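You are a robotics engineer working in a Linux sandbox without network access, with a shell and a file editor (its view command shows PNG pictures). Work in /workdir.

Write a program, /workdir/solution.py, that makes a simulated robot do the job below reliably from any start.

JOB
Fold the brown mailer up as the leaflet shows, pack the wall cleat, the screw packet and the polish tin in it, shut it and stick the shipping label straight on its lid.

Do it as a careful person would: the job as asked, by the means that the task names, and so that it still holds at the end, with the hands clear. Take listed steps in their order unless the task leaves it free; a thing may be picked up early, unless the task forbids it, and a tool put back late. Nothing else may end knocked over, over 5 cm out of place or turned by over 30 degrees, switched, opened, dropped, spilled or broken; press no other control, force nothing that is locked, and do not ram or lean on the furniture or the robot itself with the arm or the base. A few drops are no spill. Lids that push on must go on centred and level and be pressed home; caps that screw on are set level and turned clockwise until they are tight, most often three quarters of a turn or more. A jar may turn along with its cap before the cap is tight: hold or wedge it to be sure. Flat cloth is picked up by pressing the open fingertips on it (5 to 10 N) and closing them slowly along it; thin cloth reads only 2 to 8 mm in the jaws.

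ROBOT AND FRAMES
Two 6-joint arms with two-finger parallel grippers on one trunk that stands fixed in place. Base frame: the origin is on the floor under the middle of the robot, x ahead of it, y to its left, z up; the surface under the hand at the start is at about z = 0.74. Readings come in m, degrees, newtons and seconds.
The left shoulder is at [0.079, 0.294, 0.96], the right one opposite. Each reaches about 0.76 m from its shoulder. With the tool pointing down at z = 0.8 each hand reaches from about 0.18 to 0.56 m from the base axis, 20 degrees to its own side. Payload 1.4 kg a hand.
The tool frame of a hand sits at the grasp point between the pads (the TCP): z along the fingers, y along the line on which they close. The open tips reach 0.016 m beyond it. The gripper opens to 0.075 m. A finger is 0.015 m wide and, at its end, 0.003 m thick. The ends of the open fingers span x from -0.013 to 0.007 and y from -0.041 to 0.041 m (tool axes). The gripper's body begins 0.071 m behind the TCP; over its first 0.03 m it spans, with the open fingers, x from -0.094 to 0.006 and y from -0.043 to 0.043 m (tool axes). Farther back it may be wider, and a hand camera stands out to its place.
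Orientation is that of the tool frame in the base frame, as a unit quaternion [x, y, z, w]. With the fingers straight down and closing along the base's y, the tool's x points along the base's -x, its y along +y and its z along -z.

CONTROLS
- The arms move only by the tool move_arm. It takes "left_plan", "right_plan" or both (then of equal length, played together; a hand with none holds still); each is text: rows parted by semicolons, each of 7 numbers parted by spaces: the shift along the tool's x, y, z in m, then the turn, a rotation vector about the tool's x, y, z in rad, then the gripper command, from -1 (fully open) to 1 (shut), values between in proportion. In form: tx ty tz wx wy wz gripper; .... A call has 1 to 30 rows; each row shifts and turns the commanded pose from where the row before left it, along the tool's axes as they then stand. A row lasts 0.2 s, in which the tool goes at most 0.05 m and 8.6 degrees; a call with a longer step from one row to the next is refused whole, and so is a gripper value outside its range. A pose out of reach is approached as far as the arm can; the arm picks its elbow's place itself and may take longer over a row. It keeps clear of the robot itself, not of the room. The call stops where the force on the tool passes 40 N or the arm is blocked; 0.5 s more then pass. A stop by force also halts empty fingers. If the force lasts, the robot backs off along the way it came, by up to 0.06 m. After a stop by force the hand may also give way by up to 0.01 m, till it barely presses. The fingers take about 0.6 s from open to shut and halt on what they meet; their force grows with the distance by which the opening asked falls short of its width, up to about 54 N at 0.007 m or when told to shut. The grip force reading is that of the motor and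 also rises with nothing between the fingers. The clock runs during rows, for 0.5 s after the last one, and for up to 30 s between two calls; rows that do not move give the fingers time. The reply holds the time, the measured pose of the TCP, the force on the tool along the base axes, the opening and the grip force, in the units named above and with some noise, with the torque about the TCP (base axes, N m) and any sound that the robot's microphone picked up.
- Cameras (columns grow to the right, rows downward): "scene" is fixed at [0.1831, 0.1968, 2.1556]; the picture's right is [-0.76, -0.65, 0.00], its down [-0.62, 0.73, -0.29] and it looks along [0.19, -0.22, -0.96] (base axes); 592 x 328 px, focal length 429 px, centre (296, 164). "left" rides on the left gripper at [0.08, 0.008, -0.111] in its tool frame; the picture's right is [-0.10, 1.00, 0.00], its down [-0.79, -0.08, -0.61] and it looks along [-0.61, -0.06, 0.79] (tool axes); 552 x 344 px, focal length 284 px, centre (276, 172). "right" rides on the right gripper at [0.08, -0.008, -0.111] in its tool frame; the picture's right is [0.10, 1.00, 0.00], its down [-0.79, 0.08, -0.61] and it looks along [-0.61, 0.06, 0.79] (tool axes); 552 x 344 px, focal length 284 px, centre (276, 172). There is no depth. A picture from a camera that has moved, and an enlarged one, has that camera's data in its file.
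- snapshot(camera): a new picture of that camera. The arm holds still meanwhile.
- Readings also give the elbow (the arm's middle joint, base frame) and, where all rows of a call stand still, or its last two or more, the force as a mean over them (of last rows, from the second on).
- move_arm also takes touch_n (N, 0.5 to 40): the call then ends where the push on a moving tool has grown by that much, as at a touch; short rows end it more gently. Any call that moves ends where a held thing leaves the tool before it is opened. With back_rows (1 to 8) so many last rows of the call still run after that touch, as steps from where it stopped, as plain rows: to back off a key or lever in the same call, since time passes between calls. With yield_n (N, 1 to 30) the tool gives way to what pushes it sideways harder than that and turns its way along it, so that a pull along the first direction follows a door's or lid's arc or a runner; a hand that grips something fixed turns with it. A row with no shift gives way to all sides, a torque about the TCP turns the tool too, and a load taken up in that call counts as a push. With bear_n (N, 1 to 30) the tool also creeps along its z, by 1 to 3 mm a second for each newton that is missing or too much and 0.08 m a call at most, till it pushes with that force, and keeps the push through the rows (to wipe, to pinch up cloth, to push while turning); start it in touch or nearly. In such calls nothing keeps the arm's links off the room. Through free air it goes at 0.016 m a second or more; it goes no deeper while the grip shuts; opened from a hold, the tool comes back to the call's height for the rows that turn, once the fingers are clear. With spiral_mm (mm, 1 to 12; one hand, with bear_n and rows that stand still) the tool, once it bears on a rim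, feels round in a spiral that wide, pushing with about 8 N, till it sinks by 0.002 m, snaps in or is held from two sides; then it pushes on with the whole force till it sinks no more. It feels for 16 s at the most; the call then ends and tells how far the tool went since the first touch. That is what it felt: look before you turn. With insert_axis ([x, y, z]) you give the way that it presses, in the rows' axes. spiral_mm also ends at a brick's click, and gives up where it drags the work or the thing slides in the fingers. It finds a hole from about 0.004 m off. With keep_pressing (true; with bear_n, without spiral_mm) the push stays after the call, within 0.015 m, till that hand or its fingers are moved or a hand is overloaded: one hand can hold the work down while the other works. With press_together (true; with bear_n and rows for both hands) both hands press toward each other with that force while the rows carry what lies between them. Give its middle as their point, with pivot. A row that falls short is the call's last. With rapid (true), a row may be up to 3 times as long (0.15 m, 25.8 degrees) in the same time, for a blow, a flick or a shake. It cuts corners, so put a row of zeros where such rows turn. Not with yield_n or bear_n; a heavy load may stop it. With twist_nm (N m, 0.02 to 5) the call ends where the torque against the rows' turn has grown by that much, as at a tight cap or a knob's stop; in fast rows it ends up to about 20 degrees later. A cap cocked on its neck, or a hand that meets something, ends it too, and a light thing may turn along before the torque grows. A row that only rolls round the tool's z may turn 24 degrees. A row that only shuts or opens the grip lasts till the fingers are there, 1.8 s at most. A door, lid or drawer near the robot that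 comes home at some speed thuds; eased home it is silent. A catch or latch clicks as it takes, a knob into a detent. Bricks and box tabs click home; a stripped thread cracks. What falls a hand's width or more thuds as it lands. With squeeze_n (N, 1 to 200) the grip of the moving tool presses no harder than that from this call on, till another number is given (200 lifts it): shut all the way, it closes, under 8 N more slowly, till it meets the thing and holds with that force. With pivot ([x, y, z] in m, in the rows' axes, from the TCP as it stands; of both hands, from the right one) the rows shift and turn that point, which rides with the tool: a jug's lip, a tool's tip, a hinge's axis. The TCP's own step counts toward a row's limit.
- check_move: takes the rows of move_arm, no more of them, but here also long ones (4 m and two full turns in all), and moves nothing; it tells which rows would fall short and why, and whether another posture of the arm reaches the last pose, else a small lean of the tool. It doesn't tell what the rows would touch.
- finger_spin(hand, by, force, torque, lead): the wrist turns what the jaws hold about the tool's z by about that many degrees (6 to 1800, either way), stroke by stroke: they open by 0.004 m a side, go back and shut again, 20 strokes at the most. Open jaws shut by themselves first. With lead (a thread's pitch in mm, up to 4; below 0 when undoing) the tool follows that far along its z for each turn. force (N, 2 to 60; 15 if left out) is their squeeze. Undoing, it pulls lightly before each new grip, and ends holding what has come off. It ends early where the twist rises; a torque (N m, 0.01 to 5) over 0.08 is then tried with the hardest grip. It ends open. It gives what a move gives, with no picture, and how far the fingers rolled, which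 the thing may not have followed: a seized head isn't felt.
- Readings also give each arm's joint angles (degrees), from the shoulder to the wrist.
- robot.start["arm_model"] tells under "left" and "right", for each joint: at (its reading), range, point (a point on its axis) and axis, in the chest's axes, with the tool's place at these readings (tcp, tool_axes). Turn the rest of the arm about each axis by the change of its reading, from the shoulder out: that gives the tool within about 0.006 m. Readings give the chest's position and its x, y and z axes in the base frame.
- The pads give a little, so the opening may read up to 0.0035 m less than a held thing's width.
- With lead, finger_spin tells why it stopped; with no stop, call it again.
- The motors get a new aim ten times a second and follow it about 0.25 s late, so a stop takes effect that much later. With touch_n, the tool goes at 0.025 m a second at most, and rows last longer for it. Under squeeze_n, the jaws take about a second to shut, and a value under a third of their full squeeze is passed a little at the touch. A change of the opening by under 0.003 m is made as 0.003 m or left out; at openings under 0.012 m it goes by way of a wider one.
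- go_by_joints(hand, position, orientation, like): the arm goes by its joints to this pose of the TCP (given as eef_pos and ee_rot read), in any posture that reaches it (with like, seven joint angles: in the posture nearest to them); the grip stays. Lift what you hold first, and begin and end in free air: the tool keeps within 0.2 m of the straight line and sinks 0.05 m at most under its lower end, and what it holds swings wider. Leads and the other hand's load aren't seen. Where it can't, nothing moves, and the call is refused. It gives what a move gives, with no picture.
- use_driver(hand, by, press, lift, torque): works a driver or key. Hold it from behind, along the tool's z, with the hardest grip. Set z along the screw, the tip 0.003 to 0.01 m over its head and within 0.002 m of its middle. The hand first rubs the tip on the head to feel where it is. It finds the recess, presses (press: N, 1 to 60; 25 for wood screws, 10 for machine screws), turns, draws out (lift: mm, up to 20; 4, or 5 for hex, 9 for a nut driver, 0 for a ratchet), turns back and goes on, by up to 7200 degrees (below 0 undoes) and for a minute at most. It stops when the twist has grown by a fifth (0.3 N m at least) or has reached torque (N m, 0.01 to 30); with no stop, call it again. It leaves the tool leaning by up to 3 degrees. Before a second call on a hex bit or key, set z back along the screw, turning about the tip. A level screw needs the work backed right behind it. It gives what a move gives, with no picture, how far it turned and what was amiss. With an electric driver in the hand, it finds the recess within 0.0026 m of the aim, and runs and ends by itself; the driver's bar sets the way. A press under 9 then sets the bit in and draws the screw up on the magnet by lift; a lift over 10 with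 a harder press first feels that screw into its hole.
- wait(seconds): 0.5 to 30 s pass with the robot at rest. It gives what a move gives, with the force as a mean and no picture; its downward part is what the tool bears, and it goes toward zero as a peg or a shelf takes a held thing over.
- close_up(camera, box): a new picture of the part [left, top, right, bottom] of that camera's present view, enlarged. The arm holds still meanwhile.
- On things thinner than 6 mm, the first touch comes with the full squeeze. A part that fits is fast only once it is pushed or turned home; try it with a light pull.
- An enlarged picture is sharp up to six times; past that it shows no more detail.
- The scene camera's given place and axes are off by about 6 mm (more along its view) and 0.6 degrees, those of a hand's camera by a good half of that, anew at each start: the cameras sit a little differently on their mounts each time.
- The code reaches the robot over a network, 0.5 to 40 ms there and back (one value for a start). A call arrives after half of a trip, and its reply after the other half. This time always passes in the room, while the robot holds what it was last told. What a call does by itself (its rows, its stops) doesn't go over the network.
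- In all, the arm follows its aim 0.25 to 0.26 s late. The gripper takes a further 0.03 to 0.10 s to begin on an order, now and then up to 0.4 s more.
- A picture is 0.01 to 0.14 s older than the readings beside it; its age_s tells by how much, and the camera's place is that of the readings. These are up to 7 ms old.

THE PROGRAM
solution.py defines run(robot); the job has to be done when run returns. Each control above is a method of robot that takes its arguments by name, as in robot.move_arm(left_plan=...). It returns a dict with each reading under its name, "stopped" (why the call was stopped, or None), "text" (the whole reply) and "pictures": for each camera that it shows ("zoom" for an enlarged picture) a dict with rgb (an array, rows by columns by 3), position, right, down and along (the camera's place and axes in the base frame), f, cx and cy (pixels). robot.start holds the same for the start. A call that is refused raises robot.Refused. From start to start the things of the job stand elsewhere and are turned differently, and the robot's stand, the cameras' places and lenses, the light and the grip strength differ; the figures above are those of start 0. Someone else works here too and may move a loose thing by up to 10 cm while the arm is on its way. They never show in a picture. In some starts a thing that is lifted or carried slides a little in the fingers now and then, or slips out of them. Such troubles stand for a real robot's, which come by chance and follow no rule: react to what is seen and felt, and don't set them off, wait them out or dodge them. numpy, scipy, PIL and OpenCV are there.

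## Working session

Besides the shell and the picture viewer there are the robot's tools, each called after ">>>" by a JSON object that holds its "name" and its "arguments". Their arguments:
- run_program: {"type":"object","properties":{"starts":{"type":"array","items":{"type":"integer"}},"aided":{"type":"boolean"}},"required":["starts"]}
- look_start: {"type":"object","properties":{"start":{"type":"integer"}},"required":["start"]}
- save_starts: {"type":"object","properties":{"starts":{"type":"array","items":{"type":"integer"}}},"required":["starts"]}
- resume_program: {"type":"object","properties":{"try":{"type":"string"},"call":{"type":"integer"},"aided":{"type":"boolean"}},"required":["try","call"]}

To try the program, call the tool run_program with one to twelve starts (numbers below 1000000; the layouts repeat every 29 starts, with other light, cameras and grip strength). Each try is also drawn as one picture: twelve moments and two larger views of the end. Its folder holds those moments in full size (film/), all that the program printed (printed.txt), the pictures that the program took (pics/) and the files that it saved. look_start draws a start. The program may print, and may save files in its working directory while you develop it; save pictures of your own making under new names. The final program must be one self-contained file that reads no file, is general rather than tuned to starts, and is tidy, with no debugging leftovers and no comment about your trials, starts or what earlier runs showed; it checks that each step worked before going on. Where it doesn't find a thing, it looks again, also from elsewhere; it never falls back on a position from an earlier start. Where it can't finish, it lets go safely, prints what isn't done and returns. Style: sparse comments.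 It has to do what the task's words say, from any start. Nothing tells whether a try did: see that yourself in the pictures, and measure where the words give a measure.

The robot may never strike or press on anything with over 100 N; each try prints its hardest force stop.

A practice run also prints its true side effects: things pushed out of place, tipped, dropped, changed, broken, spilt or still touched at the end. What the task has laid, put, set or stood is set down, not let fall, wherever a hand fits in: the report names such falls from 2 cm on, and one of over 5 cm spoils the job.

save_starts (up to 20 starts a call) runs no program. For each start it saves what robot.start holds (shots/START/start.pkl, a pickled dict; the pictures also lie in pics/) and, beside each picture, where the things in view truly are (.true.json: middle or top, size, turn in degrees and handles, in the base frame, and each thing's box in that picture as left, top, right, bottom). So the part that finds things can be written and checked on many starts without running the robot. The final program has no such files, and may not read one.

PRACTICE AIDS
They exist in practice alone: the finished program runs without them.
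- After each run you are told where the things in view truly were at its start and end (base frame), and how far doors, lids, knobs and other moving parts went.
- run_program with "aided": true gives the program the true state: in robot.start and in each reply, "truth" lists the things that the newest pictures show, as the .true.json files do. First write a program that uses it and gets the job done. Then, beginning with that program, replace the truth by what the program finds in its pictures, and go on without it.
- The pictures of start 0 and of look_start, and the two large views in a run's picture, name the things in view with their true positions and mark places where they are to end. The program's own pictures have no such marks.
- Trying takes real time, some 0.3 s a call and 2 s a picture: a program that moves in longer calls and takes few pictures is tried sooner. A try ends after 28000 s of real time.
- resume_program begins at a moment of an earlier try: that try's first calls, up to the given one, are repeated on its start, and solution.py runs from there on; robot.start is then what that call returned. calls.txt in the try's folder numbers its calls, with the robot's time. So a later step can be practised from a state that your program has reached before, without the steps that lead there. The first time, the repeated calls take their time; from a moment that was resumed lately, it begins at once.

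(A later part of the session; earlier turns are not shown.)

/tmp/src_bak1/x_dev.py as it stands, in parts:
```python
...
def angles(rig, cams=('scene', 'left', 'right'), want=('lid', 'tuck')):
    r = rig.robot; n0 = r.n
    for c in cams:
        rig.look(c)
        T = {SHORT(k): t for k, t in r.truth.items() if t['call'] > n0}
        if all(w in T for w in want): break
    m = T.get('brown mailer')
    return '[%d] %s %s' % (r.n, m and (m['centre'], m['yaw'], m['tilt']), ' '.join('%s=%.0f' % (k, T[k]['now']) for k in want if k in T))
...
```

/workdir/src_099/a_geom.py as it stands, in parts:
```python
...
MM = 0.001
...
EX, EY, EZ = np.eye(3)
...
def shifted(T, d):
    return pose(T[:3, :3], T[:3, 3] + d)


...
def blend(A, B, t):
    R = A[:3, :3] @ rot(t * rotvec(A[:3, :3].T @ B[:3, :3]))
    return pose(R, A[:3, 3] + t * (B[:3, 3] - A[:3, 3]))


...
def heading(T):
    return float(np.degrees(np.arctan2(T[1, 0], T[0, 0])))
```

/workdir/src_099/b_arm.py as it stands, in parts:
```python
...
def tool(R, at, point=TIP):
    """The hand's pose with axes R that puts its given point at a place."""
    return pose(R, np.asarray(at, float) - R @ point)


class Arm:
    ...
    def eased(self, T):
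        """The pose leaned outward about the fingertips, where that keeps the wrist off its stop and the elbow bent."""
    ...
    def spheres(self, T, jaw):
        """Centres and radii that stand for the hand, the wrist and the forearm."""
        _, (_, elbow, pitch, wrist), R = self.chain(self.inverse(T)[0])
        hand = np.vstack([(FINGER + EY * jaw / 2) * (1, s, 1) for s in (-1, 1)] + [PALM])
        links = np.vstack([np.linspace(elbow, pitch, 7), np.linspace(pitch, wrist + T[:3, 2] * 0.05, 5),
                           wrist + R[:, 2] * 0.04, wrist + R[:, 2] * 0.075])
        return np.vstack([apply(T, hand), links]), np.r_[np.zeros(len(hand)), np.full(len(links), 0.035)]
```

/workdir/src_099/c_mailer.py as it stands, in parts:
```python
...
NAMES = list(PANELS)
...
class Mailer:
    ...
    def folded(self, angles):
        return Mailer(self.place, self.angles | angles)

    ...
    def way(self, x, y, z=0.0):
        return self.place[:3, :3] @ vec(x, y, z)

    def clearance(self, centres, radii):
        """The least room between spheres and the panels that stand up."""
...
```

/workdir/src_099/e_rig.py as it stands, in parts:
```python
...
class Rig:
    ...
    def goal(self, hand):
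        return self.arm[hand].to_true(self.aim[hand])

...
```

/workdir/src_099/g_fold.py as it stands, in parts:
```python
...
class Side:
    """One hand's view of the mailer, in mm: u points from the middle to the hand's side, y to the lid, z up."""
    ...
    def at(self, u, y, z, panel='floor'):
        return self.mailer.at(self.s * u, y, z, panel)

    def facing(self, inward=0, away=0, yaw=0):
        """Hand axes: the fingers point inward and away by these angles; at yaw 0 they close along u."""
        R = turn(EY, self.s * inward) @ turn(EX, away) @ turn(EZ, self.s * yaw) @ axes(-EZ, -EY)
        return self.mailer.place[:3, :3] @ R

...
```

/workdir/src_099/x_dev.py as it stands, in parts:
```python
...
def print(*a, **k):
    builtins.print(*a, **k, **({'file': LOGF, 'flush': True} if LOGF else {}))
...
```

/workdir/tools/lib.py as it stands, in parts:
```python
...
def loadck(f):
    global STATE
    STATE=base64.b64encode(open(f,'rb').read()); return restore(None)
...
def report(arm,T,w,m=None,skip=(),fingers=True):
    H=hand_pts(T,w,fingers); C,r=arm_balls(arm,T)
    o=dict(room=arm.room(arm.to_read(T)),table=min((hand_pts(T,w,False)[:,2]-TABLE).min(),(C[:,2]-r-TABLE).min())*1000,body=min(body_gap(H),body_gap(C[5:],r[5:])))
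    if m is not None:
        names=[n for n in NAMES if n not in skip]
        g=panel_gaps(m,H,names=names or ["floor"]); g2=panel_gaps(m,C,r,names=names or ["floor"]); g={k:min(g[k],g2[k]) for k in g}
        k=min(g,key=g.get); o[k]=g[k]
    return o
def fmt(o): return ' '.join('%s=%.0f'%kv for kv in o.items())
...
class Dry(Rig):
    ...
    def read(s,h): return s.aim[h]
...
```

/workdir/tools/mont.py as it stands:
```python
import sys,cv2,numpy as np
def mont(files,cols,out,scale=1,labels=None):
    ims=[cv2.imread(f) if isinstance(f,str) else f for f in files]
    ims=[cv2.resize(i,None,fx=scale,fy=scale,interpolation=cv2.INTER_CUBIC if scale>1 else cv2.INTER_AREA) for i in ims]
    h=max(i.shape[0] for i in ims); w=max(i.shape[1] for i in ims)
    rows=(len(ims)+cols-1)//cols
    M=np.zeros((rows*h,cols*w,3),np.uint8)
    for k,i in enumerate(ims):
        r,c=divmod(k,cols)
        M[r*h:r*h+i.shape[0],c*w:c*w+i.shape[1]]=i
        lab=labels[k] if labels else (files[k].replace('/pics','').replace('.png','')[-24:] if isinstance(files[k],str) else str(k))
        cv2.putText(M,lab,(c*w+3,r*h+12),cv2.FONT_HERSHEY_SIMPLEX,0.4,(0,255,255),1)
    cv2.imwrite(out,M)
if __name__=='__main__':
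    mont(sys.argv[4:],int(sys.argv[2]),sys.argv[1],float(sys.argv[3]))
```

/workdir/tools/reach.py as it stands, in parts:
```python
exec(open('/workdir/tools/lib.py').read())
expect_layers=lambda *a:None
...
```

View /tmp/m.png

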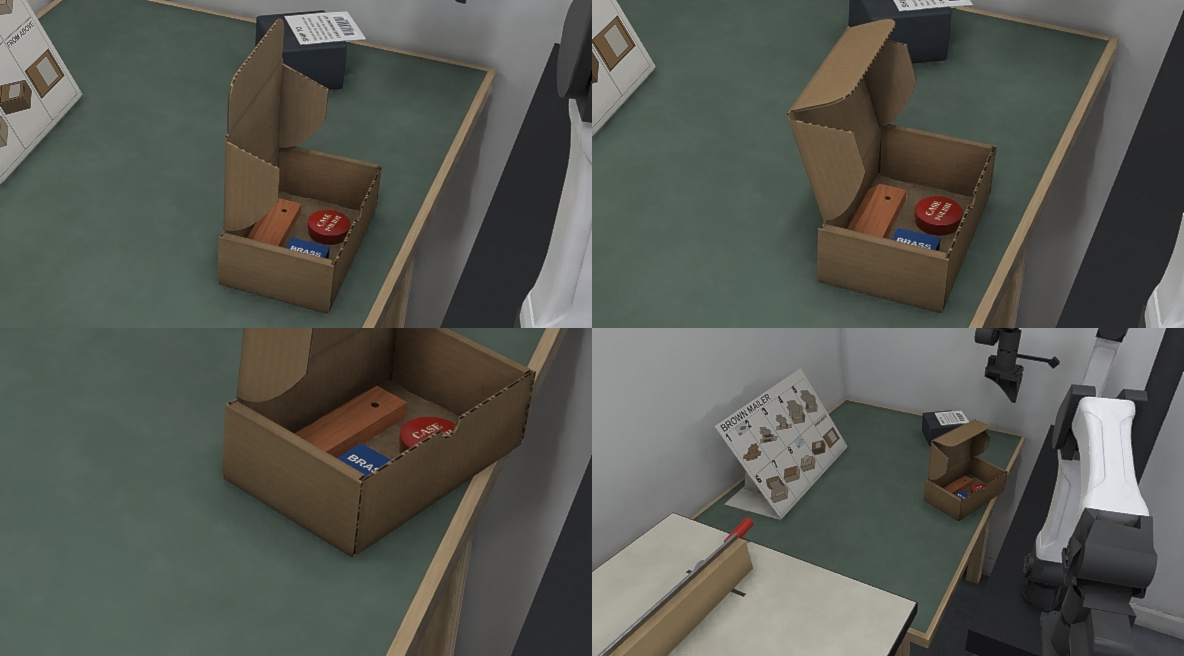

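```bash
cd /workdir && cat > /tmp/a.py <<'E'
exec(open('/workdir/tools/lib.py').read())
for run in ('099_start379','099_start406','099_start415'):
    rig,st=loadck('/workdir/runs/%s/ck_7.pkl'%run); m=st['mailer']
    print(run,m.place[:2,3]*1000,heading(m.place),m.angles['lid'])
    left=Side(rig,m,'left')
    def on_lid(lid, force, r=88):
        R = left.facing(np.interp(lid, (-20, 50), (32, 36)), np.interp(lid, (-20, 50), (8, -8)), 88)
        T = tool(R, m.folded({'lid': lid}).at(-10, 134.5 + r, -3, 'lid'))
        return T
    start=on_lid(-40,0,100)
    P=[rig.goal('left'),shifted(start, m.way(-140, -20, 40) * MM),shifted(start, EZ * 0.02),start]
    for a,b in zip(P,P[1:]):
        print([fmt({k:v for k,v in report(rig.arm['left'],rig.arm['left'].eased(blend(a,b,t)),0.0,m).items() if k not in('table','body')}) for t in (0.25,0.5,0.75,1)])
E
python3 /tmp/a.py | cut -c1-250; grep -n "class Side" -A40 src/g_fold.py; grep -n "seen" runs/099_*/log.txt | grep "lid=-" | awk '{print $1,$8,$9,$7}' | cut -c1-80 | head -20
```

```text
099_start379 [360.3  -6.1] -86.23736787688112 -15.978934195760132
['room=23 tuck=164', 'room=32 tuck=125', 'room=38 tuck=88', 'room=40 lid=48']
['room=39 lid=16', 'room=37 lid=8', 'room=33 lid=9', 'room=29 lid=11']
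['room=29 lid=9', 'room=30 lid=6', 'room=31 tuck=3', 'room=31 tuck=-1']
099_start406 [377.   -5.1] -86.5316338410588 -12.008353668015024
['room=23 tuck=165', 'room=31 tuck=126', 'room=36 tuck=89', 'room=37 lid=48']
['room=36 lid=21', 'room=33 lid=15', 'room=30 lid=15', 'room=25 lid=18']
['room=25 tuck=15', 'room=26 tuck=10', 'room=27 tuck=5', 'room=27 tuck=0']
099_start415 [371.7  -2.5] -87.88419531577223 -14.680312272380341
['room=25 tuck=164', 'room=33 tuck=125', 'room=38 tuck=87', 'room=39 lid=48']
['room=37 lid=17', 'room=34 lid=11', 'room=31 lid=10', 'room=27 tuck=13']
['room=27 lid=11', 'room=28 tuck=8', 'room=28 tuck=3', 'room=29 tuck=-1']
8:class Side:
9-    """One hand's view of the mailer, in mm: u points from the middle to the hand's side, y to the lid, z up."""
10-
11-    def __init__(self, rig, mailer, hand):
12-        self.rig, self.mailer, self.hand, self.s = rig, mailer, hand, -SIDE[hand]
13-
14-    def at(self, u, y, z, panel='floor'):
15-        return self.mailer.at(self.s * u, y, z, panel)
16-
17-    def facing(self, inward=0, away=0, yaw=0):
18-        """Hand axes: the fingers point inward and away by these angles; at yaw 0 they close along u."""
19-        R = turn(EY, self.s * inward) @ turn(EX, away) @ turn(EZ, self.s * yaw) @ axes(-EZ, -EY)
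20-        return self.mailer.place[:3, :3] @ R
21-
22-    def tip(self, R, u, y, z, out=0):
23-        """The pose with the fingertips' middle, or the point out mm toward the outer finger, at a place."""
24-        return tool(R, self.at(u, y, z), TIP + EY * SIDE[self.hand] * out * MM)
25-
26-    def go(self, *path, **options):
27-        self.rig.go(self.hand, *path, **options)
28-
29-    def outward(self):
30-        """The fingertips' u."""
31-        return self.s * apply(inv(self.mailer.place) @ self.rig.where(self.hand), TIP)[0] / MM
32-
33-
34-def hold_down(side, R, u, y, z=2, force=16):
35-    rig, hand = side.rig, side.hand
36-    side.go((side.tip(R, u + 8, y + 6, 93 + z), 0), side.tip(R, u, y + 6, 40 + z), rest=1)
37-    T = side.tip(R, u, y, z)
38-    side.go(side.tip(R, u, y, 12 + z), T, step=0.012, rest=1)
39-    asked = force - 5
40-    for _ in range(3):
41-        side.go(rig.arm[hand].pushing(T, -EZ * asked), step=0.004, rest=2)
42-        missing = force + 2 - rig.force(hand)[2]
43-        if abs(missing) < 3:
44-            break
45-        asked += 0.7 * missing
46-    dbg('held', side)
47-
48-
runs/099_start379/log.txt:212:[505] | (360 lid=-16
runs/099_start384/log.txt:197:[386] | (373 lid=-14
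runs/099_start406/log.txt:234:[479] | (376 lid=-12
runs/099_start411/log.txt:259:[562] | (371 lid=-15
runs/099_start412/log.txt:236:[461] | (373 lid=-14
runs/099_start415/log.txt:194:[397] | (370 lid=-15
runs/099_start417/log.txt:252:[501] | (369 lid=-15
runs/099_start418/log.txt:216:[431] | (377 lid=-13
runs/099_start420/log.txt:244:[510] | (373 lid=-15
runs/099_start422/log.txt:205:[416] | (374 lid=-14
runs/099_start424/log.txt:211:[438] | (370 lid=-15
runs/099_start425/log.txt:202:[422] | (387 lid=-15
```

```bash
cd /workdir && cat > /tmp/a.py <<'E'
exec(open('/workdir/tools/lib.py').read())
for run in sorted(glob.glob('/workdir/runs/099_*')):
    rig,st=loadck('%s/ck_7.pkl'%run); m=st['mailer'].folded({'lid':-18})
    left=Side(rig,m,'left')
    def on_lid(lid, force, r=88):
        R = left.facing(np.interp(lid, (-20, 50), (32, 36)), np.interp(lid, (-20, 50), (8, -8)), 88)
        T = tool(R, m.folded({'lid': lid}).at(-10, 134.5 + r, -3, 'lid'))
        return T
    start=on_lid(-40,0,100)
    out=[]
    for vias in ([(-140,-20,40),(0,0,20),(0,0,0)],[(-170,5,40),(-90,28,20),(0,25,5)],[(-180,10,45),(-100,35,20),(0,32,0)]):
        P=[rig.goal('left')]+[shifted(start, m.way(*v) * MM) for v in vias]
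        Ts=[rig.arm['left'].eased(blend(a,b,t)) for a,b in zip(P,P[1:]) for t in np.linspace(0.1,1,10)]
        R=[report(rig.arm['left'],T,0.0,m) for T in Ts]
        gap_=min(min(v for k,v in r.items() if k in NAMES) for r in R)
        bench=min(rig.bench.clearance(*rig.arm['left'].spheres(T,0)) for T in Ts)*1000
        out.append('room %.0f gap %.0f bench %.0f'%(min(r['room'] for r in R),gap_,bench))
    print(run[-3:],m.place[:2,3]*1000,' | '.join(out))
E
python3 /tmp/a.py | cut -c1-250; grep -n "def move_box" -A32 src/*.py; for r in runs/099_*; do grep -A30 "CK 7" $r/log.txt | grep seen | head -1 | cut -c1-50; done; grep -B12 -A6 "Looking again" runs/099_start418/log.txt | cut -c1-200
```

```text
379 [360.3  -6.1] room 18 gap -1 bench 111 | room 18 gap 12 bench 96 | room 18 gap 10 bench 92
384 [372.2  -0.6] room 17 gap -1 bench 144 | room 17 gap 12 bench 134 | room 17 gap 10 bench 128
406 [377.   -5.1] room 17 gap -1 bench 116 | room 17 gap 12 bench 99 | room 17 gap 10 bench 97
411 [371.1  -2.3] room 14 gap -1 bench 144 | room 14 gap 12 bench 134 | room 14 gap 10 bench 127
412 [373.5   1.3] room 12 gap -1 bench 81 | room 12 gap 12 bench 74 | room 11 gap 10 bench 74
415 [371.7  -2.5] room 19 gap -1 bench 144 | room 19 gap 12 bench 134 | room 19 gap 10 bench 128
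417 [369.4  -6.4] room 23 gap -1 bench 116 | room 23 gap 12 bench 98 | room 22 gap 10 bench 96
418 [378.   -1.9] room 21 gap -1 bench 144 | room 21 gap 12 bench 134 | room 21 gap 10 bench 127
420 [373.4  -4.2] room 26 gap -1 bench 144 | room 25 gap 12 bench 131 | room 24 gap 10 bench 127
422 [374.3  22.3] room 21 gap -1 bench 136 | room 21 gap 12 bench 118 | room 20 gap 10 bench 113
424 [370.2  -1.2] room 14 gap -1 bench 113 | room 14 gap 12 bench 96 | room 13 gap 10 bench 94
425 [386.6  -1.2] room 16 gap -1 bench 144 | room 13 gap 12 bench 134 | room 11 gap 10 bench 127
src/h_pack.py:106:def move_box(rig, mailer, place):
src/h_pack.py-107-    side = Side(rig, mailer, 'right')
src/h_pack.py-108-    grip_wall(side)
src/h_pack.py-109-    slide(rig, mailer, place, 'right')
src/h_pack.py-110-    let_go(side, 0.04, 0.085)
src/h_pack.py-111-    side.go(parked('right'))
src/h_pack.py-112-
src/h_pack.py-113-
src/h_pack.py-114-def locate_items(rig, names, mailer):
src/h_pack.py-115-    """Finds items from above or with the left hand's camera, which moves on while one stays hidden."""
src/h_pack.py-116-    bench, missing = rig.bench, list(names)
src/h_pack.py-117-    for aside in (vec(0, 0, 0), vec(-0.01, -0.14, 0.01), vec(0.07, 0.04, 0), vec(-0.06, 0.02, 0)):
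src/h_pack.py-118-        travel(rig, 'left', shifted(parked('left'), aside), mailer, JAW)
src/h_pack.py-119-        views = [rig.look('left'), rig.look('scene')]
src/h_pack.py-120-        for name in list(missing):
src/h_pack.py-121-            place, fit = max((find_item(view, name, bench) for view in views), key=lambda found: found[1])
src/h_pack.py-122-            dbg_item(rig, name, place, fit)
src/h_pack.py-123-            if fit > SURE:
src/h_pack.py-124-                if norm(place[:3, 3] - bench.sightings.get(name, 0)) > 0.006:  # else a closer look may know better
src/h_pack.py-125-                    bench.items[name], bench.sightings[name] = place, place[:3, 3]
src/h_pack.py-126-                missing.remove(name)
src/h_pack.py-127-        if not missing:
src/h_pack.py-128-            return
src/h_pack.py-129-    raise Trouble(f'the {missing[0]} is not to be seen')
src/h_pack.py-130-
src/h_pack.py-131-
src/h_pack.py-132-def look_closely(rig, name, T, mailer):
src/h_pack.py-133-    """Looks at an item from above a pose of the left hand, and tells whether it showed."""
src/h_pack.py-134-    place = rig.bench.items[name]
src/h_pack.py-135-    views = [shifted(T, EZ * 0.07 + T[:3, 0] * back) for back in (0.025, 0, -0.025)]
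src/h_pack.py-136-    travel(rig, 'left', max(views, key=lambda view: min(rig.arm['left'].room(view), 2)), mailer, JAW)
src/h_pack.py-137-    seen, fit = find_item(rig.look('left'), name, rig.bench)
src/h_pack.py-138-    dbg_item(rig, name, seen, fit)
[533] seen [ 416.3 -312.6] -92.6 0.14 | (333 -105 
[401] seen [365.7  -0.3] -85.7 0.55 | (366 1 -86 0
[496] seen [372.3  -5. ] -85.1 0.49 | (372 -2 -85 
[580] seen [365.8  -3. ] -84.5 0.43 | (366 -2 -85 
[479] seen [370.6   1.9] -86.6 0.31 | None back=91
[417] seen [369.9  -1.8] -86.5 0.37 | (368 -2 -86 
[518] seen [364.9  -5.9] -83.3 0.60 | (365 -5 -84 
[450] seen [374.5  -2.7] -84.8 0.38 | (374 -2 -85 
[526] seen [370.2  -3.9] -85.4 0.47 | (370 -3 -85 
[433] seen [369.5  21.4] -85.1 0.60 | (370 21 -85 
[455] seen [366.8  -1.9] -85.2 0.62 | (367 -1 -85 
[440] seen [382.6  -0.6] -86.0 0.49 | (383 -2 -86 
[240]   tilted l [268.   -5.6   8.7] [-1.8 -0.5  2. ] w0.0 
[241]   under l [232.1 -10.4   9.1] [ 3.1  1.1 -2.7] w0.0 
[243]   90 l [113.  -11.   94.6] [-4.2  3.9  2.5] w71.6 
[244]   168 l [ 94.1 -11.2  74.9] [-3.4  2.   2.9] w71.6 
[245]   228 l [ 93.  -10.2  34.6] [-1.9  0.5  3.4] w52.2 
[246]   250 l [94.7 -6.1 26.4] [-3.4 -0.2 14.6] w23.0 
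[248]   shut l [99.1 -6.6 27.4] [-1.7  1.4  6.6] w8.6 
  [250] HEARD heard: click, click
[250]   drag l [100.5  -5.2  24. ] [-4.8  1.1 16.7] w9.4 
[255]   lag [-2.1  5.8 -0. ]
[256]   lag [-1.1  0.7 -0. ]
[259] seen [384.7  59.9] -87.5 0.17 | (385 58 -89 2) back=90 front=88 Lbe=90 Lfe=90 Linner=100 Louter=90 Ltop=81 Rfe=90
Looking again, as the mailer does not look as it should
[263] seen [386.8  58.5] -89.4 0.81 back=90 | (385 59 -89 0) Lbe=90 Lfe=90 Linner=99 Louter=90 Ltop=81
[265] seen [386.8  58.5] -89.5 0.82 back=90 | (385 59 -89 0) Lbe=90 Lfe=90 Linner=99 Louter=90 Ltop=81
[269]   lag [-6.4  2.9 -0. ]
[270]   lag [-3.4  2.6 -0. ]
[274] seen [374.6  60.6] -87.3 0.17 | (380 61 -89 2) back=90 front=88 Lbe=90 Lfe=90 Linner=99 Louter=90 Ltop=81 Rfe=90
[277]   tilted r [266.5  -9.1   9.7] [-0.6 -0.3  2.5] w0.0 
```

```bash
cd /workdir && grep -B14 -A22 "STOPPED" runs/099_start420/log.txt | cut -c1-170; echo ....; grep -B10 -A4 "Looking again" runs/099_start424/log.txt | cut -c1-170; echo ....;  grep -B16 -A14 "Looking again" runs/099_start406/log.txt | cut -c1-170
```

```text
[207]   lag [ 1.7  1.2 -0. ] [-0.2  1.5  0. ]
[213] seen [379.8  -1.6] -91.5 0.76 back=46 | (380 0 -91 0) Rbe=90
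[217]   held r [ 67.3 -84.7   3.9] [-4.6 -3.9 19.7] w0.0 
[221]   tilt58 l [100.1 -24.7 148.2] [ 6.1 -2.4 -3.6] w2.1 
[223]   tilt30 l [100.7  29.9 111.9] [-3.5  2.3 -1.6] w2.1 
[225]   tilt0 l [97.6 62.4 51. ] [-1.4 -0.5  1.1] w2.1 
[229] seen [383.8  -5.9] -91.0 0.75 front=28 back=42 | (383 -5 -91 0) Rbe=90
[232]   held l [37.4 34.7  0.4] [-0.7  1.9 24.1] w0.0 
[234]   out r [  29.2 -113.3    9.4] [-0.8 -0.3  2. ] w59.8 
[235]   swept r [ 32.1 -15.2  35.5] [-13.9   1.1  20.4] w33.8 
[237]   set r [ 31.  -13.5  32.7] [-8.7  0.9 11.5] w33.8 
[238]   free r [ 26.9 -50.   95.9] [ 0.8 -0.3 -2.1] w33.6 
[240] seen [383.6  -6.1] -90.9 0.62 front=80 | (384 -5 -91 0) Lfe=-28 Rbe=90 Rfe=-28
[244]   held r [ 53.7 -58.7   0.9] [ 2.  -1.5 20.1] w0.0 
  [246] STOPPED stopped in row 4 (left hand): the force on the tool passed its limit at 42 N (the readings are from after the stop); the commanded pose is now the measure
Looking again, as stopped in row 4 (left hand): the force on the tool passed its limit at 42 N (the readings are from after the stop); the commanded pose is now the measu
[255] level 0.58 tipped 0.33
[256] seen [382.4  -8. ] -91.4 0.54 | (382 -7 -91 0) Lfe=-25 Rbe=90 Rfe=-26
[259]   held r [ 52.5 -58.2   1. ] [-0.9 -2.1 16.4] w0.0 
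[261]   behind l [ 152.2 -102.1   38.3] [0.3 0.2 3. ] w20.5 
[262]   90 l [112.6 -54.2  42.2] [-2.4  2.8  0.4] w59.6 
[263]   150 l [ 72.  -59.9  39.5] [-1.4  1.3  1. ] w19.8 
[264]   shut l [ 73.9 -63.9  37.9] [ 2.1 -1.3 -0.4] w2.8 
Looking again, as the left hand has not got the front ear flat on its wall
[271] level 0.67 tipped 0.32
[272] seen [383.3 -10.2] -92.8 0.62 | (383 -9 -93 0) Lfe=-22 Rbe=90 Rfe=-25
[276]   held r [ 51.4 -56.9   1. ] [ 2.5 -0.2 19.3] w0.0 
[278]   behind l [ 153.3 -104.    39.5] [-0.9  1.3  3. ] w20.2 
[279]   90 l [114.  -53.5  41.1] [-2.7  3.9  1.8] w60.0 
[280]   150 l [ 75.2 -59.2  38.2] [-2.3  4.   0.5] w19.6 
[281]   shut l [ 73.8 -62.6  37.4] [ 3.6 -1.5  0.1] w6.9 
[282]   open l [ 73.4 -56.7  38.5] [-3.6  2.7  0.6] w22.1 
[283]   free l [119.  -52.6  98.9] [ 3.1 -2.1 -0.8] w49.9 
[287] seen [385.  -11.6] -94.0 0.66 | (385 -10 -94 0) Lfe=91 Rbe=90 Rfe=-25
[290]   held l [ 52.5 -58.7   1.1] [ 0.6  1.  17.4] w0.0 
[292]   behind r [ 160.2 -121.1   39.9] [-6.1 -4.  17.4] w19.3 
[293]   90 r [113.1 -57.   40.8] [-3.6 -2.2  0.6] w59.6 
....
[190]   150 l [ 74.8 -59.2  42.5] [-2.7  4.4  7.9] w20.0 
[191]   shut l [ 71.9 -64.5  40.7] [1.1 0.6 4. ] w7.8 
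[192]   open l [ 73.2 -57.5  41. ] [-4.7  1.6  1. ] w21.8 
[193]   free l [119.5 -50.9 101.2] [ 3.3 -2.1 -0.5] w50.0 
[197] seen [379.   -3.1] -90.1 0.82 | (378 -3 -90 0) Lfe=90 Rbe=91 Rfe=-24
[201]   held l [ 54.  -58.8   0.1] [ 0.4  0.2 17.8] w0.0 
[203]   behind r [ 155.6 -117.2   37.5] [-3.6 -1.6  9.2] w19.6 
[204]   90 r [ 151.1 -104.    38.6] [-11.8 -14.2  18.8] w58.8 
[205]   150 r [ 80. -63.  37.] [-4.7 -3.7  1.8] w20.0 
[206]   shut r [ 74.2 -62.3  37. ] [ 0.6  0.1 -1.1] w0.0 
Looking again, as the right hand has not got the front ear flat on its wall
[213] level 0.21 tipped 0.06
[214] seen [390.9  22.3] -76.8 0.50 | (390 23 -77 0) Lbe=90 Lfe=89 Rfe=-14
[219]   held l [ 51.9 -60.   -0.5] [ 0.4  0.6 19.1] w0.0 
[221]   behind r [ 152.5 -101.4   38.7] [-0.3 -0.1  2.8] w20.4 
....
[277]   250 l [92.9 -6.3 27.1] [-4.3 -0.7 17.1] w22.9 
[279]   shut l [92.  -7.1 27.9] [-2.   3.1  9.6] w18.7 
[282]   shut l [96.7 -5.7 29.9] [-2.2  2.   0.6] w8.4 
[284]   drag l [98.1 -5.4 27.8] [-3.   0.9 14.2] w9.0 
  [285] HEARD heard: click, click
[285]   drag l [98.5 -3.5 22.4] [-3.3  0.2 12.9] w9.5 
[290]   lag [-1.9  4.2 -0. ]
[291]   lag [-1.8  3.5 -0. ]
[295] seen [383.7  45.9] -88.1 0.25 | (386 55 -89 2) back=90 front=88 Lbe=90 Lfe=90 Linner=99 Louter=90 Ltop=81 Rfe=90
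[298]   tilted r [268.   -6.8  10.5] [0.  0.4 1.8] w0.0 
[299]   under r [232.6  -8.7  10.5] [ 2.5  0.  -1.7] w0.0 
[301]   90 r [110.7  -8.6 101. ] [-3.4 -2.  -0.6] w72.0 
[302]   168 r [ 97.9 -11.7  77. ] [-3.3 -3.6  0.1] w72.0 
[303]   228 r [101.7 -14.2  35.8] [-3.1 -4.3  1.8] w52.1 
[304]   250 r [102.4  -7.6  26.6] [-0.5  0.3  2.4] w22.1 
[306]   shut r [95.9 -1.6 30. ] [ 0.3  4.4 -3.1] w2.3 
Looking again, as the right wall has not rolled over
[313] seen [369.8  48.6] -85.0 0.62 back=90 | (370 52 -85 0) Lbe=90 Lfe=90 Linner=98 Louter=90 Ltop=81
[315] seen [369.9  48.5] -85.0 0.60 back=90 | (370 52 -85 0) Lbe=90 Lfe=90 Linner=98 Louter=90 Ltop=81
[319]   lag [0.7 0.5 0. ]
[319]   lag [0.7 0.5 0. ]
[322] seen [376.6  56.4] -88.8 0.35 | (379 61 -89 0) back=90 front=88 Lbe=90 Lfe=90 Linner=99 Louter=90 Ltop=82 Rfe=87
[325]   tilted r [267.1  -8.4  10.6] [-0.4 -0.4  1.9] w0.0 
[326]   under r [233.6  -8.1  12.4] [-0.9  0.1  1.3] w0.0 
[328]   90 r [112.7 -10.1 100. ] [-4.5 -5.3  1.7] w71.6 
[329]   168 r [92.3 -9.4 80.2] [-3.3 -2.7  2.3] w71.8 
[330]   228 r [92.1 -9.7 37.4] [-1.5 -1.3  2.7] w52.1 
[331]   250 r [93.4 -9.1 30.6] [-5.2  1.  15.8] w23.1 
[333]   shut r [93.5 -8.5 32. ] [-2.6 -2.7  9.8] w16.8 
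[336]   shut r [99.1 -7.3 33.6] [-2.4 -1.5  0.1] w8.6 
[338]   drag r [99.4 -6.7 31.1] [-2.1 -1.  10.5] w9.2 
```

```bash
cd /workdir && sed -n 48,420p src/g_fold.py
```

```text
class Flap:
    """A panel that lies flat, worked by one hand's outer finger. r is measured outward from its hinge."""

    def __init__(self, side, hinge, out, length, push=8):
        self.side, self.hinge, self.out, self.length, self.push = side, vec(*hinge), vec(*out), length, push
        self.yaw = 97  # the tip's lower corner leads

    def finger(self, r, z, lean, jaw, push=(0, 0)):
        side = self.side
        if self.out[0]:
            R, offset = side.facing(lean), jaw / 2
        else:
            R, offset = side.facing(10, lean, self.yaw), -jaw / 2
        T = side.tip(R, *(self.hinge + r * self.out), z, offset)
        force = side.mailer.way(*(-push[0] * self.out * (side.s, 1)), push[1])
        return side.rig.arm[side.hand].pushing(T, force), jaw * MM

    def beyond(self):
        """How far outside the free edge the outer finger stands (mm)."""
        side = self.side
        off = apply(side.rig.where(side.hand), TIP) - apply(self.finger(self.length, 0, 12, 60)[0], TIP)
        return off @ side.mailer.way(*(self.out * (side.s, 1))) / MM

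    def catch(self, low, tries=1):
        """Lifts the free edge with the finger's pad, far enough for it to stay off the table."""
        side, L = self.side, self.length
        side.go(self.finger(L + 7, 40, 12, 60), rest=1)
        side.go(self.finger(L + 7, 4, 12, 60), step=0.012)
        for left in range(tries)[::-1]:
            side.go(self.finger(L + 7, low, 12, 60), step=0.008, rest=1)
            dbg('down', side)
            on_top = side.rig.force(side.hand)[2] > 9
            side.go(self.finger(L, low, 12, 60, (self.push, 0)), step=0.01, rest=min(left, 2))
            dbg_note('beyond', low, self.beyond(), side.rig.force(side.hand))
            if not left or -10 < self.beyond() < 0.5:
                break
            if self.beyond() > 0:  # the table's edge is in the way
                low += 1.3
            elif on_top:
                raise Trouble('the finger finds no edge to lift')
            else:
                side.go(self.finger(L - 5, 6, 12, 60), self.finger(L + 7, 6, 12, 60), step=0.01)
                low -= 2.5
        side.go(self.finger(L, low + 20, 12, 60, (self.push, 0)), step=0.001)
        dbg('edge', side)
        side.go(*[self.finger(L * cosd(a), L * sind(a) - 4, 12, np.interp(a, (30, 60), (60, 36)),
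                              (np.interp(a, (10, 50), (self.push, 4)), 0)) for a in range(20, 71, 10)], step=0.006)
        dbg('lifted', side)
        side.go(self.finger(L - 5, L - 5, 12, 50), step=0.015)

    def swung(self, a):
        """The finger as it holds the panel at an angle."""
        lean, jaw = np.interp(a, (20, 80), (12, 36)), np.interp(a, (30, 70), (60, 34))
        slope, down = max(a, 90 - lean), max(a - 80, 0)
        r, z = self.length * vec(cosd(a), sind(a)) - 15 * vec(cosd(slope), sind(slope))
        return self.finger(r, max(z, 4), lean, jaw, 4 * vec(cosd(down), -sind(down)))

    def sweep(self, end):
        """Gets a finger under the lifted edge and carries it on round the hinge."""
        self.yaw = 88
        self.side.go(self.finger(self.length + 12, 45, 12, 60), self.finger(self.length + 8, 4, 12, 60), step=0.015, rest=1)
        dbg('out', self.side)
        self.side.go(*map(self.swung, np.linspace(20, end, 13)), step=0.008, rest=1)
        dbg('swept', self.side)

    def flatten(self):
        r = 22 - self.length
        self.side.go(self.finger(r, 16, 36, 34, (1, -5)), self.finger(r, 9, 36, 34, (0, -12)), step=0.008, rest=2)
        dbg('flat', self.side)
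        self.side.go(self.finger(r + 3, 22, 36, 34))

    def leave(self):
        r = 22 - self.length
        self.side.go(self.finger(r + 20, 55, 36, 34), self.finger(r + 55, 90, 25, 34), step=0.02)
        dbg('free', self.side)


def lift_off(side):
    """Takes a holding finger off the floor, away from the front wall."""
    T = side.rig.where(side.hand)
    side.go(*[shifted(T, side.mailer.way(0, y, z) * MM) for y, z in ((0, 10), (12, 20), (14, 60), (10, 110))],
            step=0.015)
    side.go(parked(side.hand))


def withdraw(rig, *hands):
    rig.move({hand: [shifted(rig.goal(hand), EZ * 0.07), parked(hand)] for hand in hands})


def crease_back_ear(rig, mailer, hand):
    side, other = Side(rig, mailer, hand), Side(rig, mailer, OTHER[hand])
    hold_down(other, other.facing(20, 10), 42, 96)
    ear = Flap(side, (100.4, 96), (1, 0), 61)
    ear.catch(-8)
    ear.sweep(140)
    ear.flatten()
    ear.leave()
    withdraw(rig, *HANDS)


def on_ear(side, wall, pitch, spot, dz=0):
    """The pose that holds the standing back ear at a spot (mm along the wall, mm off it)."""
    y, z = turn(EZ, wall)[:2, :2] @ spot
    return side.tip(side.facing(0, pitch), 100, 65.6 + y, 1.5 + z + dz)


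def expect_layers(side, layers, what):
    if not -2 < side.rig.width(side.hand) / MM - 3 * layers < 3:
        raise Trouble(f'the {side.hand} hand has not got {what}')


def pinch_ear(side, wall, spot, pitch=0):
    outward = side.mailer.way(side.s, 0) * 6 * MM  # the ear may lean out
    side.go((shifted(on_ear(side, wall, pitch, spot, 55), outward), 0.048), rest=1)
    side.go(shifted(on_ear(side, wall, pitch, spot), outward), step=0.02, rest=1)
    side.go((on_ear(side, wall, pitch, spot), 0.03), (on_ear(side, wall, pitch, spot), 0), rest=4)
    expect_layers(side, 1, 'the back ear')


def swing_back_wall(side, taken, start, end, spot, pitch=0):
    """Swings the wall by its ear, which was taken at some angle; the hand rises where it bears too hard."""
    def held(wall, rise):
        return on_ear(side, wall, pitch + wall - taken, spot, rise - 2.5 * np.clip((wall - taken) / 20, 0, 1))

    rise = (side.rig.goal(side.hand) - held(start, 0))[2, 3] / MM
    for leg in np.array_split(np.linspace(start, end, 9)[1:], 1 + int(max(end - start, 0) / 14)):
        side.go(*[held(wall, rise) for wall in leg], step=0.008, rest=1)
        rise += max(side.rig.force(side.hand)[2] - 14, 0) / 4
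        dbg('swing%d' % leg[-1], side)


def let_go(side, jaw=0.025, back=0.07):
    T = side.rig.goal(side.hand)
    side.go((T, jaw), rest=2)
    side.go(shifted(T, -T[:3, 2] * back), step=0.025)


def slide(rig, mailer, place, *hands):
    """Moves the held mailer, and makes up for what the hands then lag behind."""
    shift = place @ inv(mailer.place)
    ends = {hand: apply(shift @ rig.where(hand), TIP) for hand in hands}
    rig.move({hand: [shift @ rig.goal(hand)] for hand in hands}, step=0.012, swing=3, rest=1)
    for _ in range(2):
        lags = {hand: (ends[hand] - apply(rig.where(hand), TIP)) * (1, 1, 0) for hand in hands}
        dbg_note('  lag', *[lag * 1000 for lag in lags.values()])
        if 3 * MM < max(map(norm, lags.values())) < 25 * MM:
            rig.move({hand: [shifted(rig.goal(hand), 0.8 * lag)] for hand, lag in lags.items()}, step=0.008, rest=1)
    mailer.place = place


def crease_back_wall(rig, mailer, place):
    """Also draws the blank to a place while both hands hold it."""
    right, left = Side(rig, mailer, 'right'), Side(rig, mailer, 'left')
    start, pitch = mailer.angles['back'], np.interp(mailer.place[0, 3], (0.275, 0.33), (-22, 0))
    pinch_ear(right, start, (11, 40), pitch)
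    swing_back_wall(right, start, start, 48, (11, 40), pitch)
    pinch_ear(left, 48, (30, 38))
    slide(rig, mailer, place @ pose(None, vec(-6, -16, 0) * MM), *HANDS)  # the swings push the blank on by this much
    let_go(right)
    right.go(parked('right'))
    swing_back_wall(left, 48, 48, 94, (30, 38))
    rig.pause(SETTING)
    dbg('94', left)
    swing_back_wall(left, 48, 94, 50, (30, 38))
    let_go(left)
    left.go(parked('left'))


def ease_front_wall(rig, mailer):
    """Raises the floor from the held front wall, so that the wall then stands off the table."""
    right, left = Side(rig, mailer, 'right'), Side(rig, mailer, 'left')
    back = mailer.angles['back']

    def swing(*angles):
        places = [about(mailer.at(0, -65.6, 1.5), mailer.way(1, 0), a) @ mailer.place for a in angles]
        left.go(*[on_ear(Side(rig, Mailer(place), 'left'), back - 0.4 * a, -0.4 * a, (30, 38))
                  for place, a in zip(places, angles)], step=0.01, rest=1)
        dbg('tilt%d' % angles[-1], left)

    R = right.facing(18, 12, 88)
    hold_down(right, R, 62, -84, z=5)
    pinch_ear(left, back, (30, 38))
    swing(10, 20, 30, 40, 50, 58)
    rig.pause(SETTING)
    swing(50, 40, 30)
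    right.go(right.tip(R, 62, -85, 15), right.tip(R, 66, -95, 55), right.tip(R, 80, -95, 100), step=0.015)
    swing(20, 10, 0)
    let_go(left)
    rig.move({hand: [parked(hand)] for hand in HANDS})


def crease_front_wall(rig, mailer, push):
    side, other = Side(rig, mailer, 'right'), Side(rig, mailer, 'left')
    hold_down(other, other.facing(24, -7, 78), 35, 38, force=21)
    wall, start, held = Flap(side, (28, -65.6), (0, -1), 68.7, push), mailer.place, apply(rig.where('left'), TIP)

    def follow_blank():
        """The push turns the blank a little and takes the holding finger along, which tells by how much."""
        given = (apply(rig.where('left'), TIP) - held) @ start[:3, 1]
        mailer.place = start @ about(vec(-90, 38, 0) * MM, EZ, np.clip(given / MM, 0, 8))

    if push:
        wall.catch(-3.5, 7)
        follow_blank()
    else:
        side.go(side.tip(side.facing(10, 12, 88), 28, -110, 90))
    wall.sweep(147)
    follow_blank()
    side.go(wall.swung(147), step=0.004, rest=1)
    rig.pause(SETTING)
    dbg('set', side)
    wall.leave()
    withdraw(rig, *HANDS)


def set_level(rig, mailer):
    """Presses the floor down again, should the raised lid have tipped the half folded mailer over."""
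    def tipping(mailer, angle):
        return about(mailer.at(0, 65.6), mailer.way(-1, 0), angle) @ mailer.place

    level, tipped = mailer.folded({'back': 45}), Mailer(tipping(mailer, 36), mailer.angles | {'back': 36})
    view = rig.zoom(np.vstack([rim_points(level), rim_points(tipped)]))
    (_, share), (tipped, other) = (refit([view], guess, ('back',)) for guess in (level, tipped))
    dbg_note('level', share, 'tipped', other)
    if other > share:
        place = tipping(tipped, -36)
        side = Side(rig, Mailer(on_table(*place[:2, 3], heading(place))), 'right')
        R = side.facing(20, 10)
        side.go((side.tip(R, 205, -10, 110), 0), rest=1)
        side.go(side.tip(R, 200, -10, 55), side.tip(R, 200, -20, 4), step=0.006, rest=5)
        side.go(side.tip(R, 205, -20, 110), step=0.008)
        side.go(parked('right'))


def crease_front_ear(rig, mailer, hand):
    side, other = Side(rig, mailer, hand), Side(rig, mailer, OTHER[hand])
    hold_down(other, other.facing(8, 5), 50, -57)  # this finger also backs the wall
    frame = mailer.folded({'front': 89}).frames()['front']
    R = frame[:3, :3] @ turn(EZ, side.s * 20) @ axes(EY, side.s * EX)

    def jaws(u, far, near, y=-103, push=(0, 0)):
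        T = tool(R, apply(frame, vec(side.s * u, y, (far + near) / 2) * MM))
        return rig.arm[hand].pushing(T, frame[:3, :3] @ vec(side.s * push[0], 0, push[1])), (far - near) * MM

    side.go(jaws(150, -22, -42, -150), rest=1)
    side.go(jaws(150, -22, -42), step=0.02, rest=1)
    dbg('behind', side)
    side.go(jaws(151, 12, -20, push=(0, 2)), jaws(139, 28, -22, push=(-1.5, 1)), jaws(120, 38, -22, push=(-2.5, 0)), step=0.008, rest=1)
    dbg('90', side)
    side.go(jaws(102, 42, -14, push=(-2.5, 0)), jaws(88, 38, -4, push=(-2, 0)), jaws(80, 28, 0, push=(-1.5, 0)), jaws(72, 20, 0), step=0.008, rest=1)
    dbg('150', side)
    side.go(jaws(72, 4, 4), rest=5, squeeze_n=18)
    dbg('shut', side)
    expect_layers(side, 2.3, 'the front ear flat on its wall')
    side.go(jaws(72, 22, 0), rest=1, squeeze_n=200)
    dbg('open', side)
    side.go(jaws(76, 34, 0, -120), jaws(90, 36, -2, -145), jaws(120, 40, -10, -165), step=0.012)
    dbg('free', side)
    side.go(parked(hand))
    lift_off(other)


def roll_side_wall(rig, mailer, hand):
    side, other = Side(rig, mailer, hand), Side(rig, mailer, OTHER[hand])
    level = rig.goal(other.hand)

    def far(u, z, lean, away, jaw=0, push=(0, 0)):
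        T = side.tip(side.facing(lean, away), u, -8, z, -jaw / 2)
        return rig.arm[hand].pushing(T, mailer.way(side.s * push[0], 0, push[1])), jaw * MM

    def spot(outer, inner, d=50):
        half = (outer + inner) / 2
        return (vec(103.3, 1.5) + 69.1 * vec(cosd(outer), sind(outer)) + 6.7 * vec(cosd(half), sind(half))
                + d * vec(cosd(inner), sind(inner)) + 4 * vec(sind(inner), -cosd(inner)))

    side.go(far(262, 90, 32, 10))
    for tilt in (9, 12, 15):  # the other hand tips the blank, so that the finger gets under its edge
        side.go(far(264, 10, 32, 10), step=0.02)
        other.go(about(other.at(103, 0, 0), mailer.way(0, other.s), tilt) @ level, swing=2, rest=1)
        dbg('tilted', side)
        side.go(far(231, 10, 32, 10), step=0.01, rest=1)
        dbg('under', side)
        if side.outward() < 236.5:
            break
    other.go(level, swing=2, rest=1)

    def rolled(outer, inner, d, lean, away, jaw, force=2):
        return far(*spot(outer, inner, d), lean, away, jaw, force * vec(-sind(inner), min(cosd(inner), 0)))

    side.go(far(218, 28, 32, 12, push=(-1, 0)), rolled(35, 60, 48, 32, 16, 20), rolled(55, 80, 42, 32, 20, 40),
            rolled(75, 102, 38, 28, 25, 60), rolled(92, 125, 38, 22, 27, 72), step=0.008, rest=1)
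    dbg('90', side)
    side.go(rolled(92, 150, 38, 16, 27, 72, 3), rolled(92, 170, 38, 13, 27, 72, 3), step=0.008, rest=1)
    dbg('168', side)
    side.go(rolled(90, 190, 38, 10, 27, 66, 4), rolled(90, 210, 42, 5, 27, 58, 4), rolled(90, 228, 50, 0, 27, 52, 4),
            step=0.008, rest=1)
    dbg('228', side)
    side.go(far(75, 26, 0, 27, 42), far(88, 24, 0, 27, 22), step=0.008, rest=1)
    dbg('250', side)


def latch_wall(side, is_latched):
    """Squeezes a rolled wall and draws its inner layer down until the tabs click home; keeps hold of it."""
    rig, R = side.rig, side.facing(0, 27)
    for z, squeeze in ((27, 12), (32, 12), (36, 15), (32, 18), (36, 18), (28, 18), (36, 18)):
        side.go((side.tip(R, 99, -8, z), 0.022), step=0.008, rest=1)
        side.go((side.tip(R, 105, -8, z), 0.022), (side.tip(R, 100, -8, z), 0), rest=5, squeeze_n=200)
        dbg('shut', side)
        if rig.width(side.hand) < 0.006:
            raise Trouble(f'the {side.hand} wall has not rolled over')
        if rig.width(side.hand) < 0.012:
            side.go(side.tip(R, 100, -8, z), rest=1, squeeze_n=squeeze)
            for low in (z - 7, z - 12, 11):
                if is_latched() or rig.force(side.hand)[2] > 27:
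                    break
                side.go(side.tip(R, 100, -8, low), step=0.002, rest=2)
                dbg('drag', side)
        if is_latched():
            side.go(shifted(rig.where(side.hand), EZ * MM), rest=2, squeeze_n=200)
            return
        side.go((rig.goal(side.hand), 0.022), rest=2)
    raise Trouble(f'the tabs of the {side.hand} wall do not click home')


def is_rolled(side):
    """Whether the table shows where a side wall would lie."""
    points = np.array([side.at(u, y, 10) for u in (140, 152, 164) for y in (-40, -15, 10)])
    return card_evidence(side.rig.zoom(points, 0.1), points).mean() < 0


def astride(side, panel, u, y, far, near, lean, push=(0, 0)):
    """Pose and jaw width for fingers that lie along a standing panel, far and near mm inside of its outer face."""
    frame = side.mailer.frames()[panel]
    down = 1 if panel == 'front' else -1
    R = frame[:3, :3] @ turn(EZ, side.s * down * lean) @ axes(down * EY, side.s * EX)
    T = tool(R, apply(frame, vec(side.s * u, y, (far + near) / 2) * MM))
    return side.rig.arm[side.hand].pushing(T, frame[:3, :3] @ vec(side.s * push[0], 0, push[1])), (far - near) * MM


def crease_wing(rig, mailer, hand):
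    side, other = Side(rig, mailer, hand), Side(rig, mailer, OTHER[hand])
    other.go(astride(other, 'lid', 120, 335, 28, -27, 50))
    other.go(astride(other, 'lid', 55, 280, 28, -27, 50), step=0.02, rest=1)
    other.go(astride(other, 'lid', 55, 280, 1.5, 1.5, 50), rest=4)
    dbg('held', other)
    expect_layers(other, 1, 'the lid')

    def jaws(u, far, near, y=205, push=(0, 0)):
        return astride(side, 'lid', u, y, far, near, 60, push)

    side.go(jaws(190, -15, -35, 240))
    side.go(jaws(140, -15, -35), step=0.02, rest=1)
    dbg('behind', side)
    side.go(jaws(141, 12, -20, push=(0, 2)), jaws(131, 28, -18, push=(-1.5, 1)), jaws(112, 38, -14, push=(-2.5, 0)), step=0.008, rest=1)
    dbg('90', side)
    side.go(jaws(94, 42, -6, push=(-3, 0)), jaws(80, 38, -2, push=(-2.5, 0)), jaws(72, 28, -2, push=(-1.5, 0)), jaws(62, 20, -2), step=0.008, rest=1)
    dbg('150', side)
    side.go(jaws(62, 4, 4), rest=8, squeeze_n=25)
    dbg('shut', side)
    expect_layers(side, 2, 'the wing flat on the lid')
    side.go(jaws(62, 24, -4), rest=1, squeeze_n=200)
    side.go(jaws(80, 42, -6), jaws(105, 48, -8, 215), jaws(160, 48, -8, 245), step=0.012)
    dbg('free', side)
    side.go(parked(hand))
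    let_go(other, 0.04, 0.085)
    other.go(parked(other.hand))


def straddle_wall(side):
    R = side.facing(0, 27)
    side.go((side.tip(R, 100, -40, 110), 0.04))
    side.go(side.tip(R, 100, -8, 35), step=0.02, rest=1)
```

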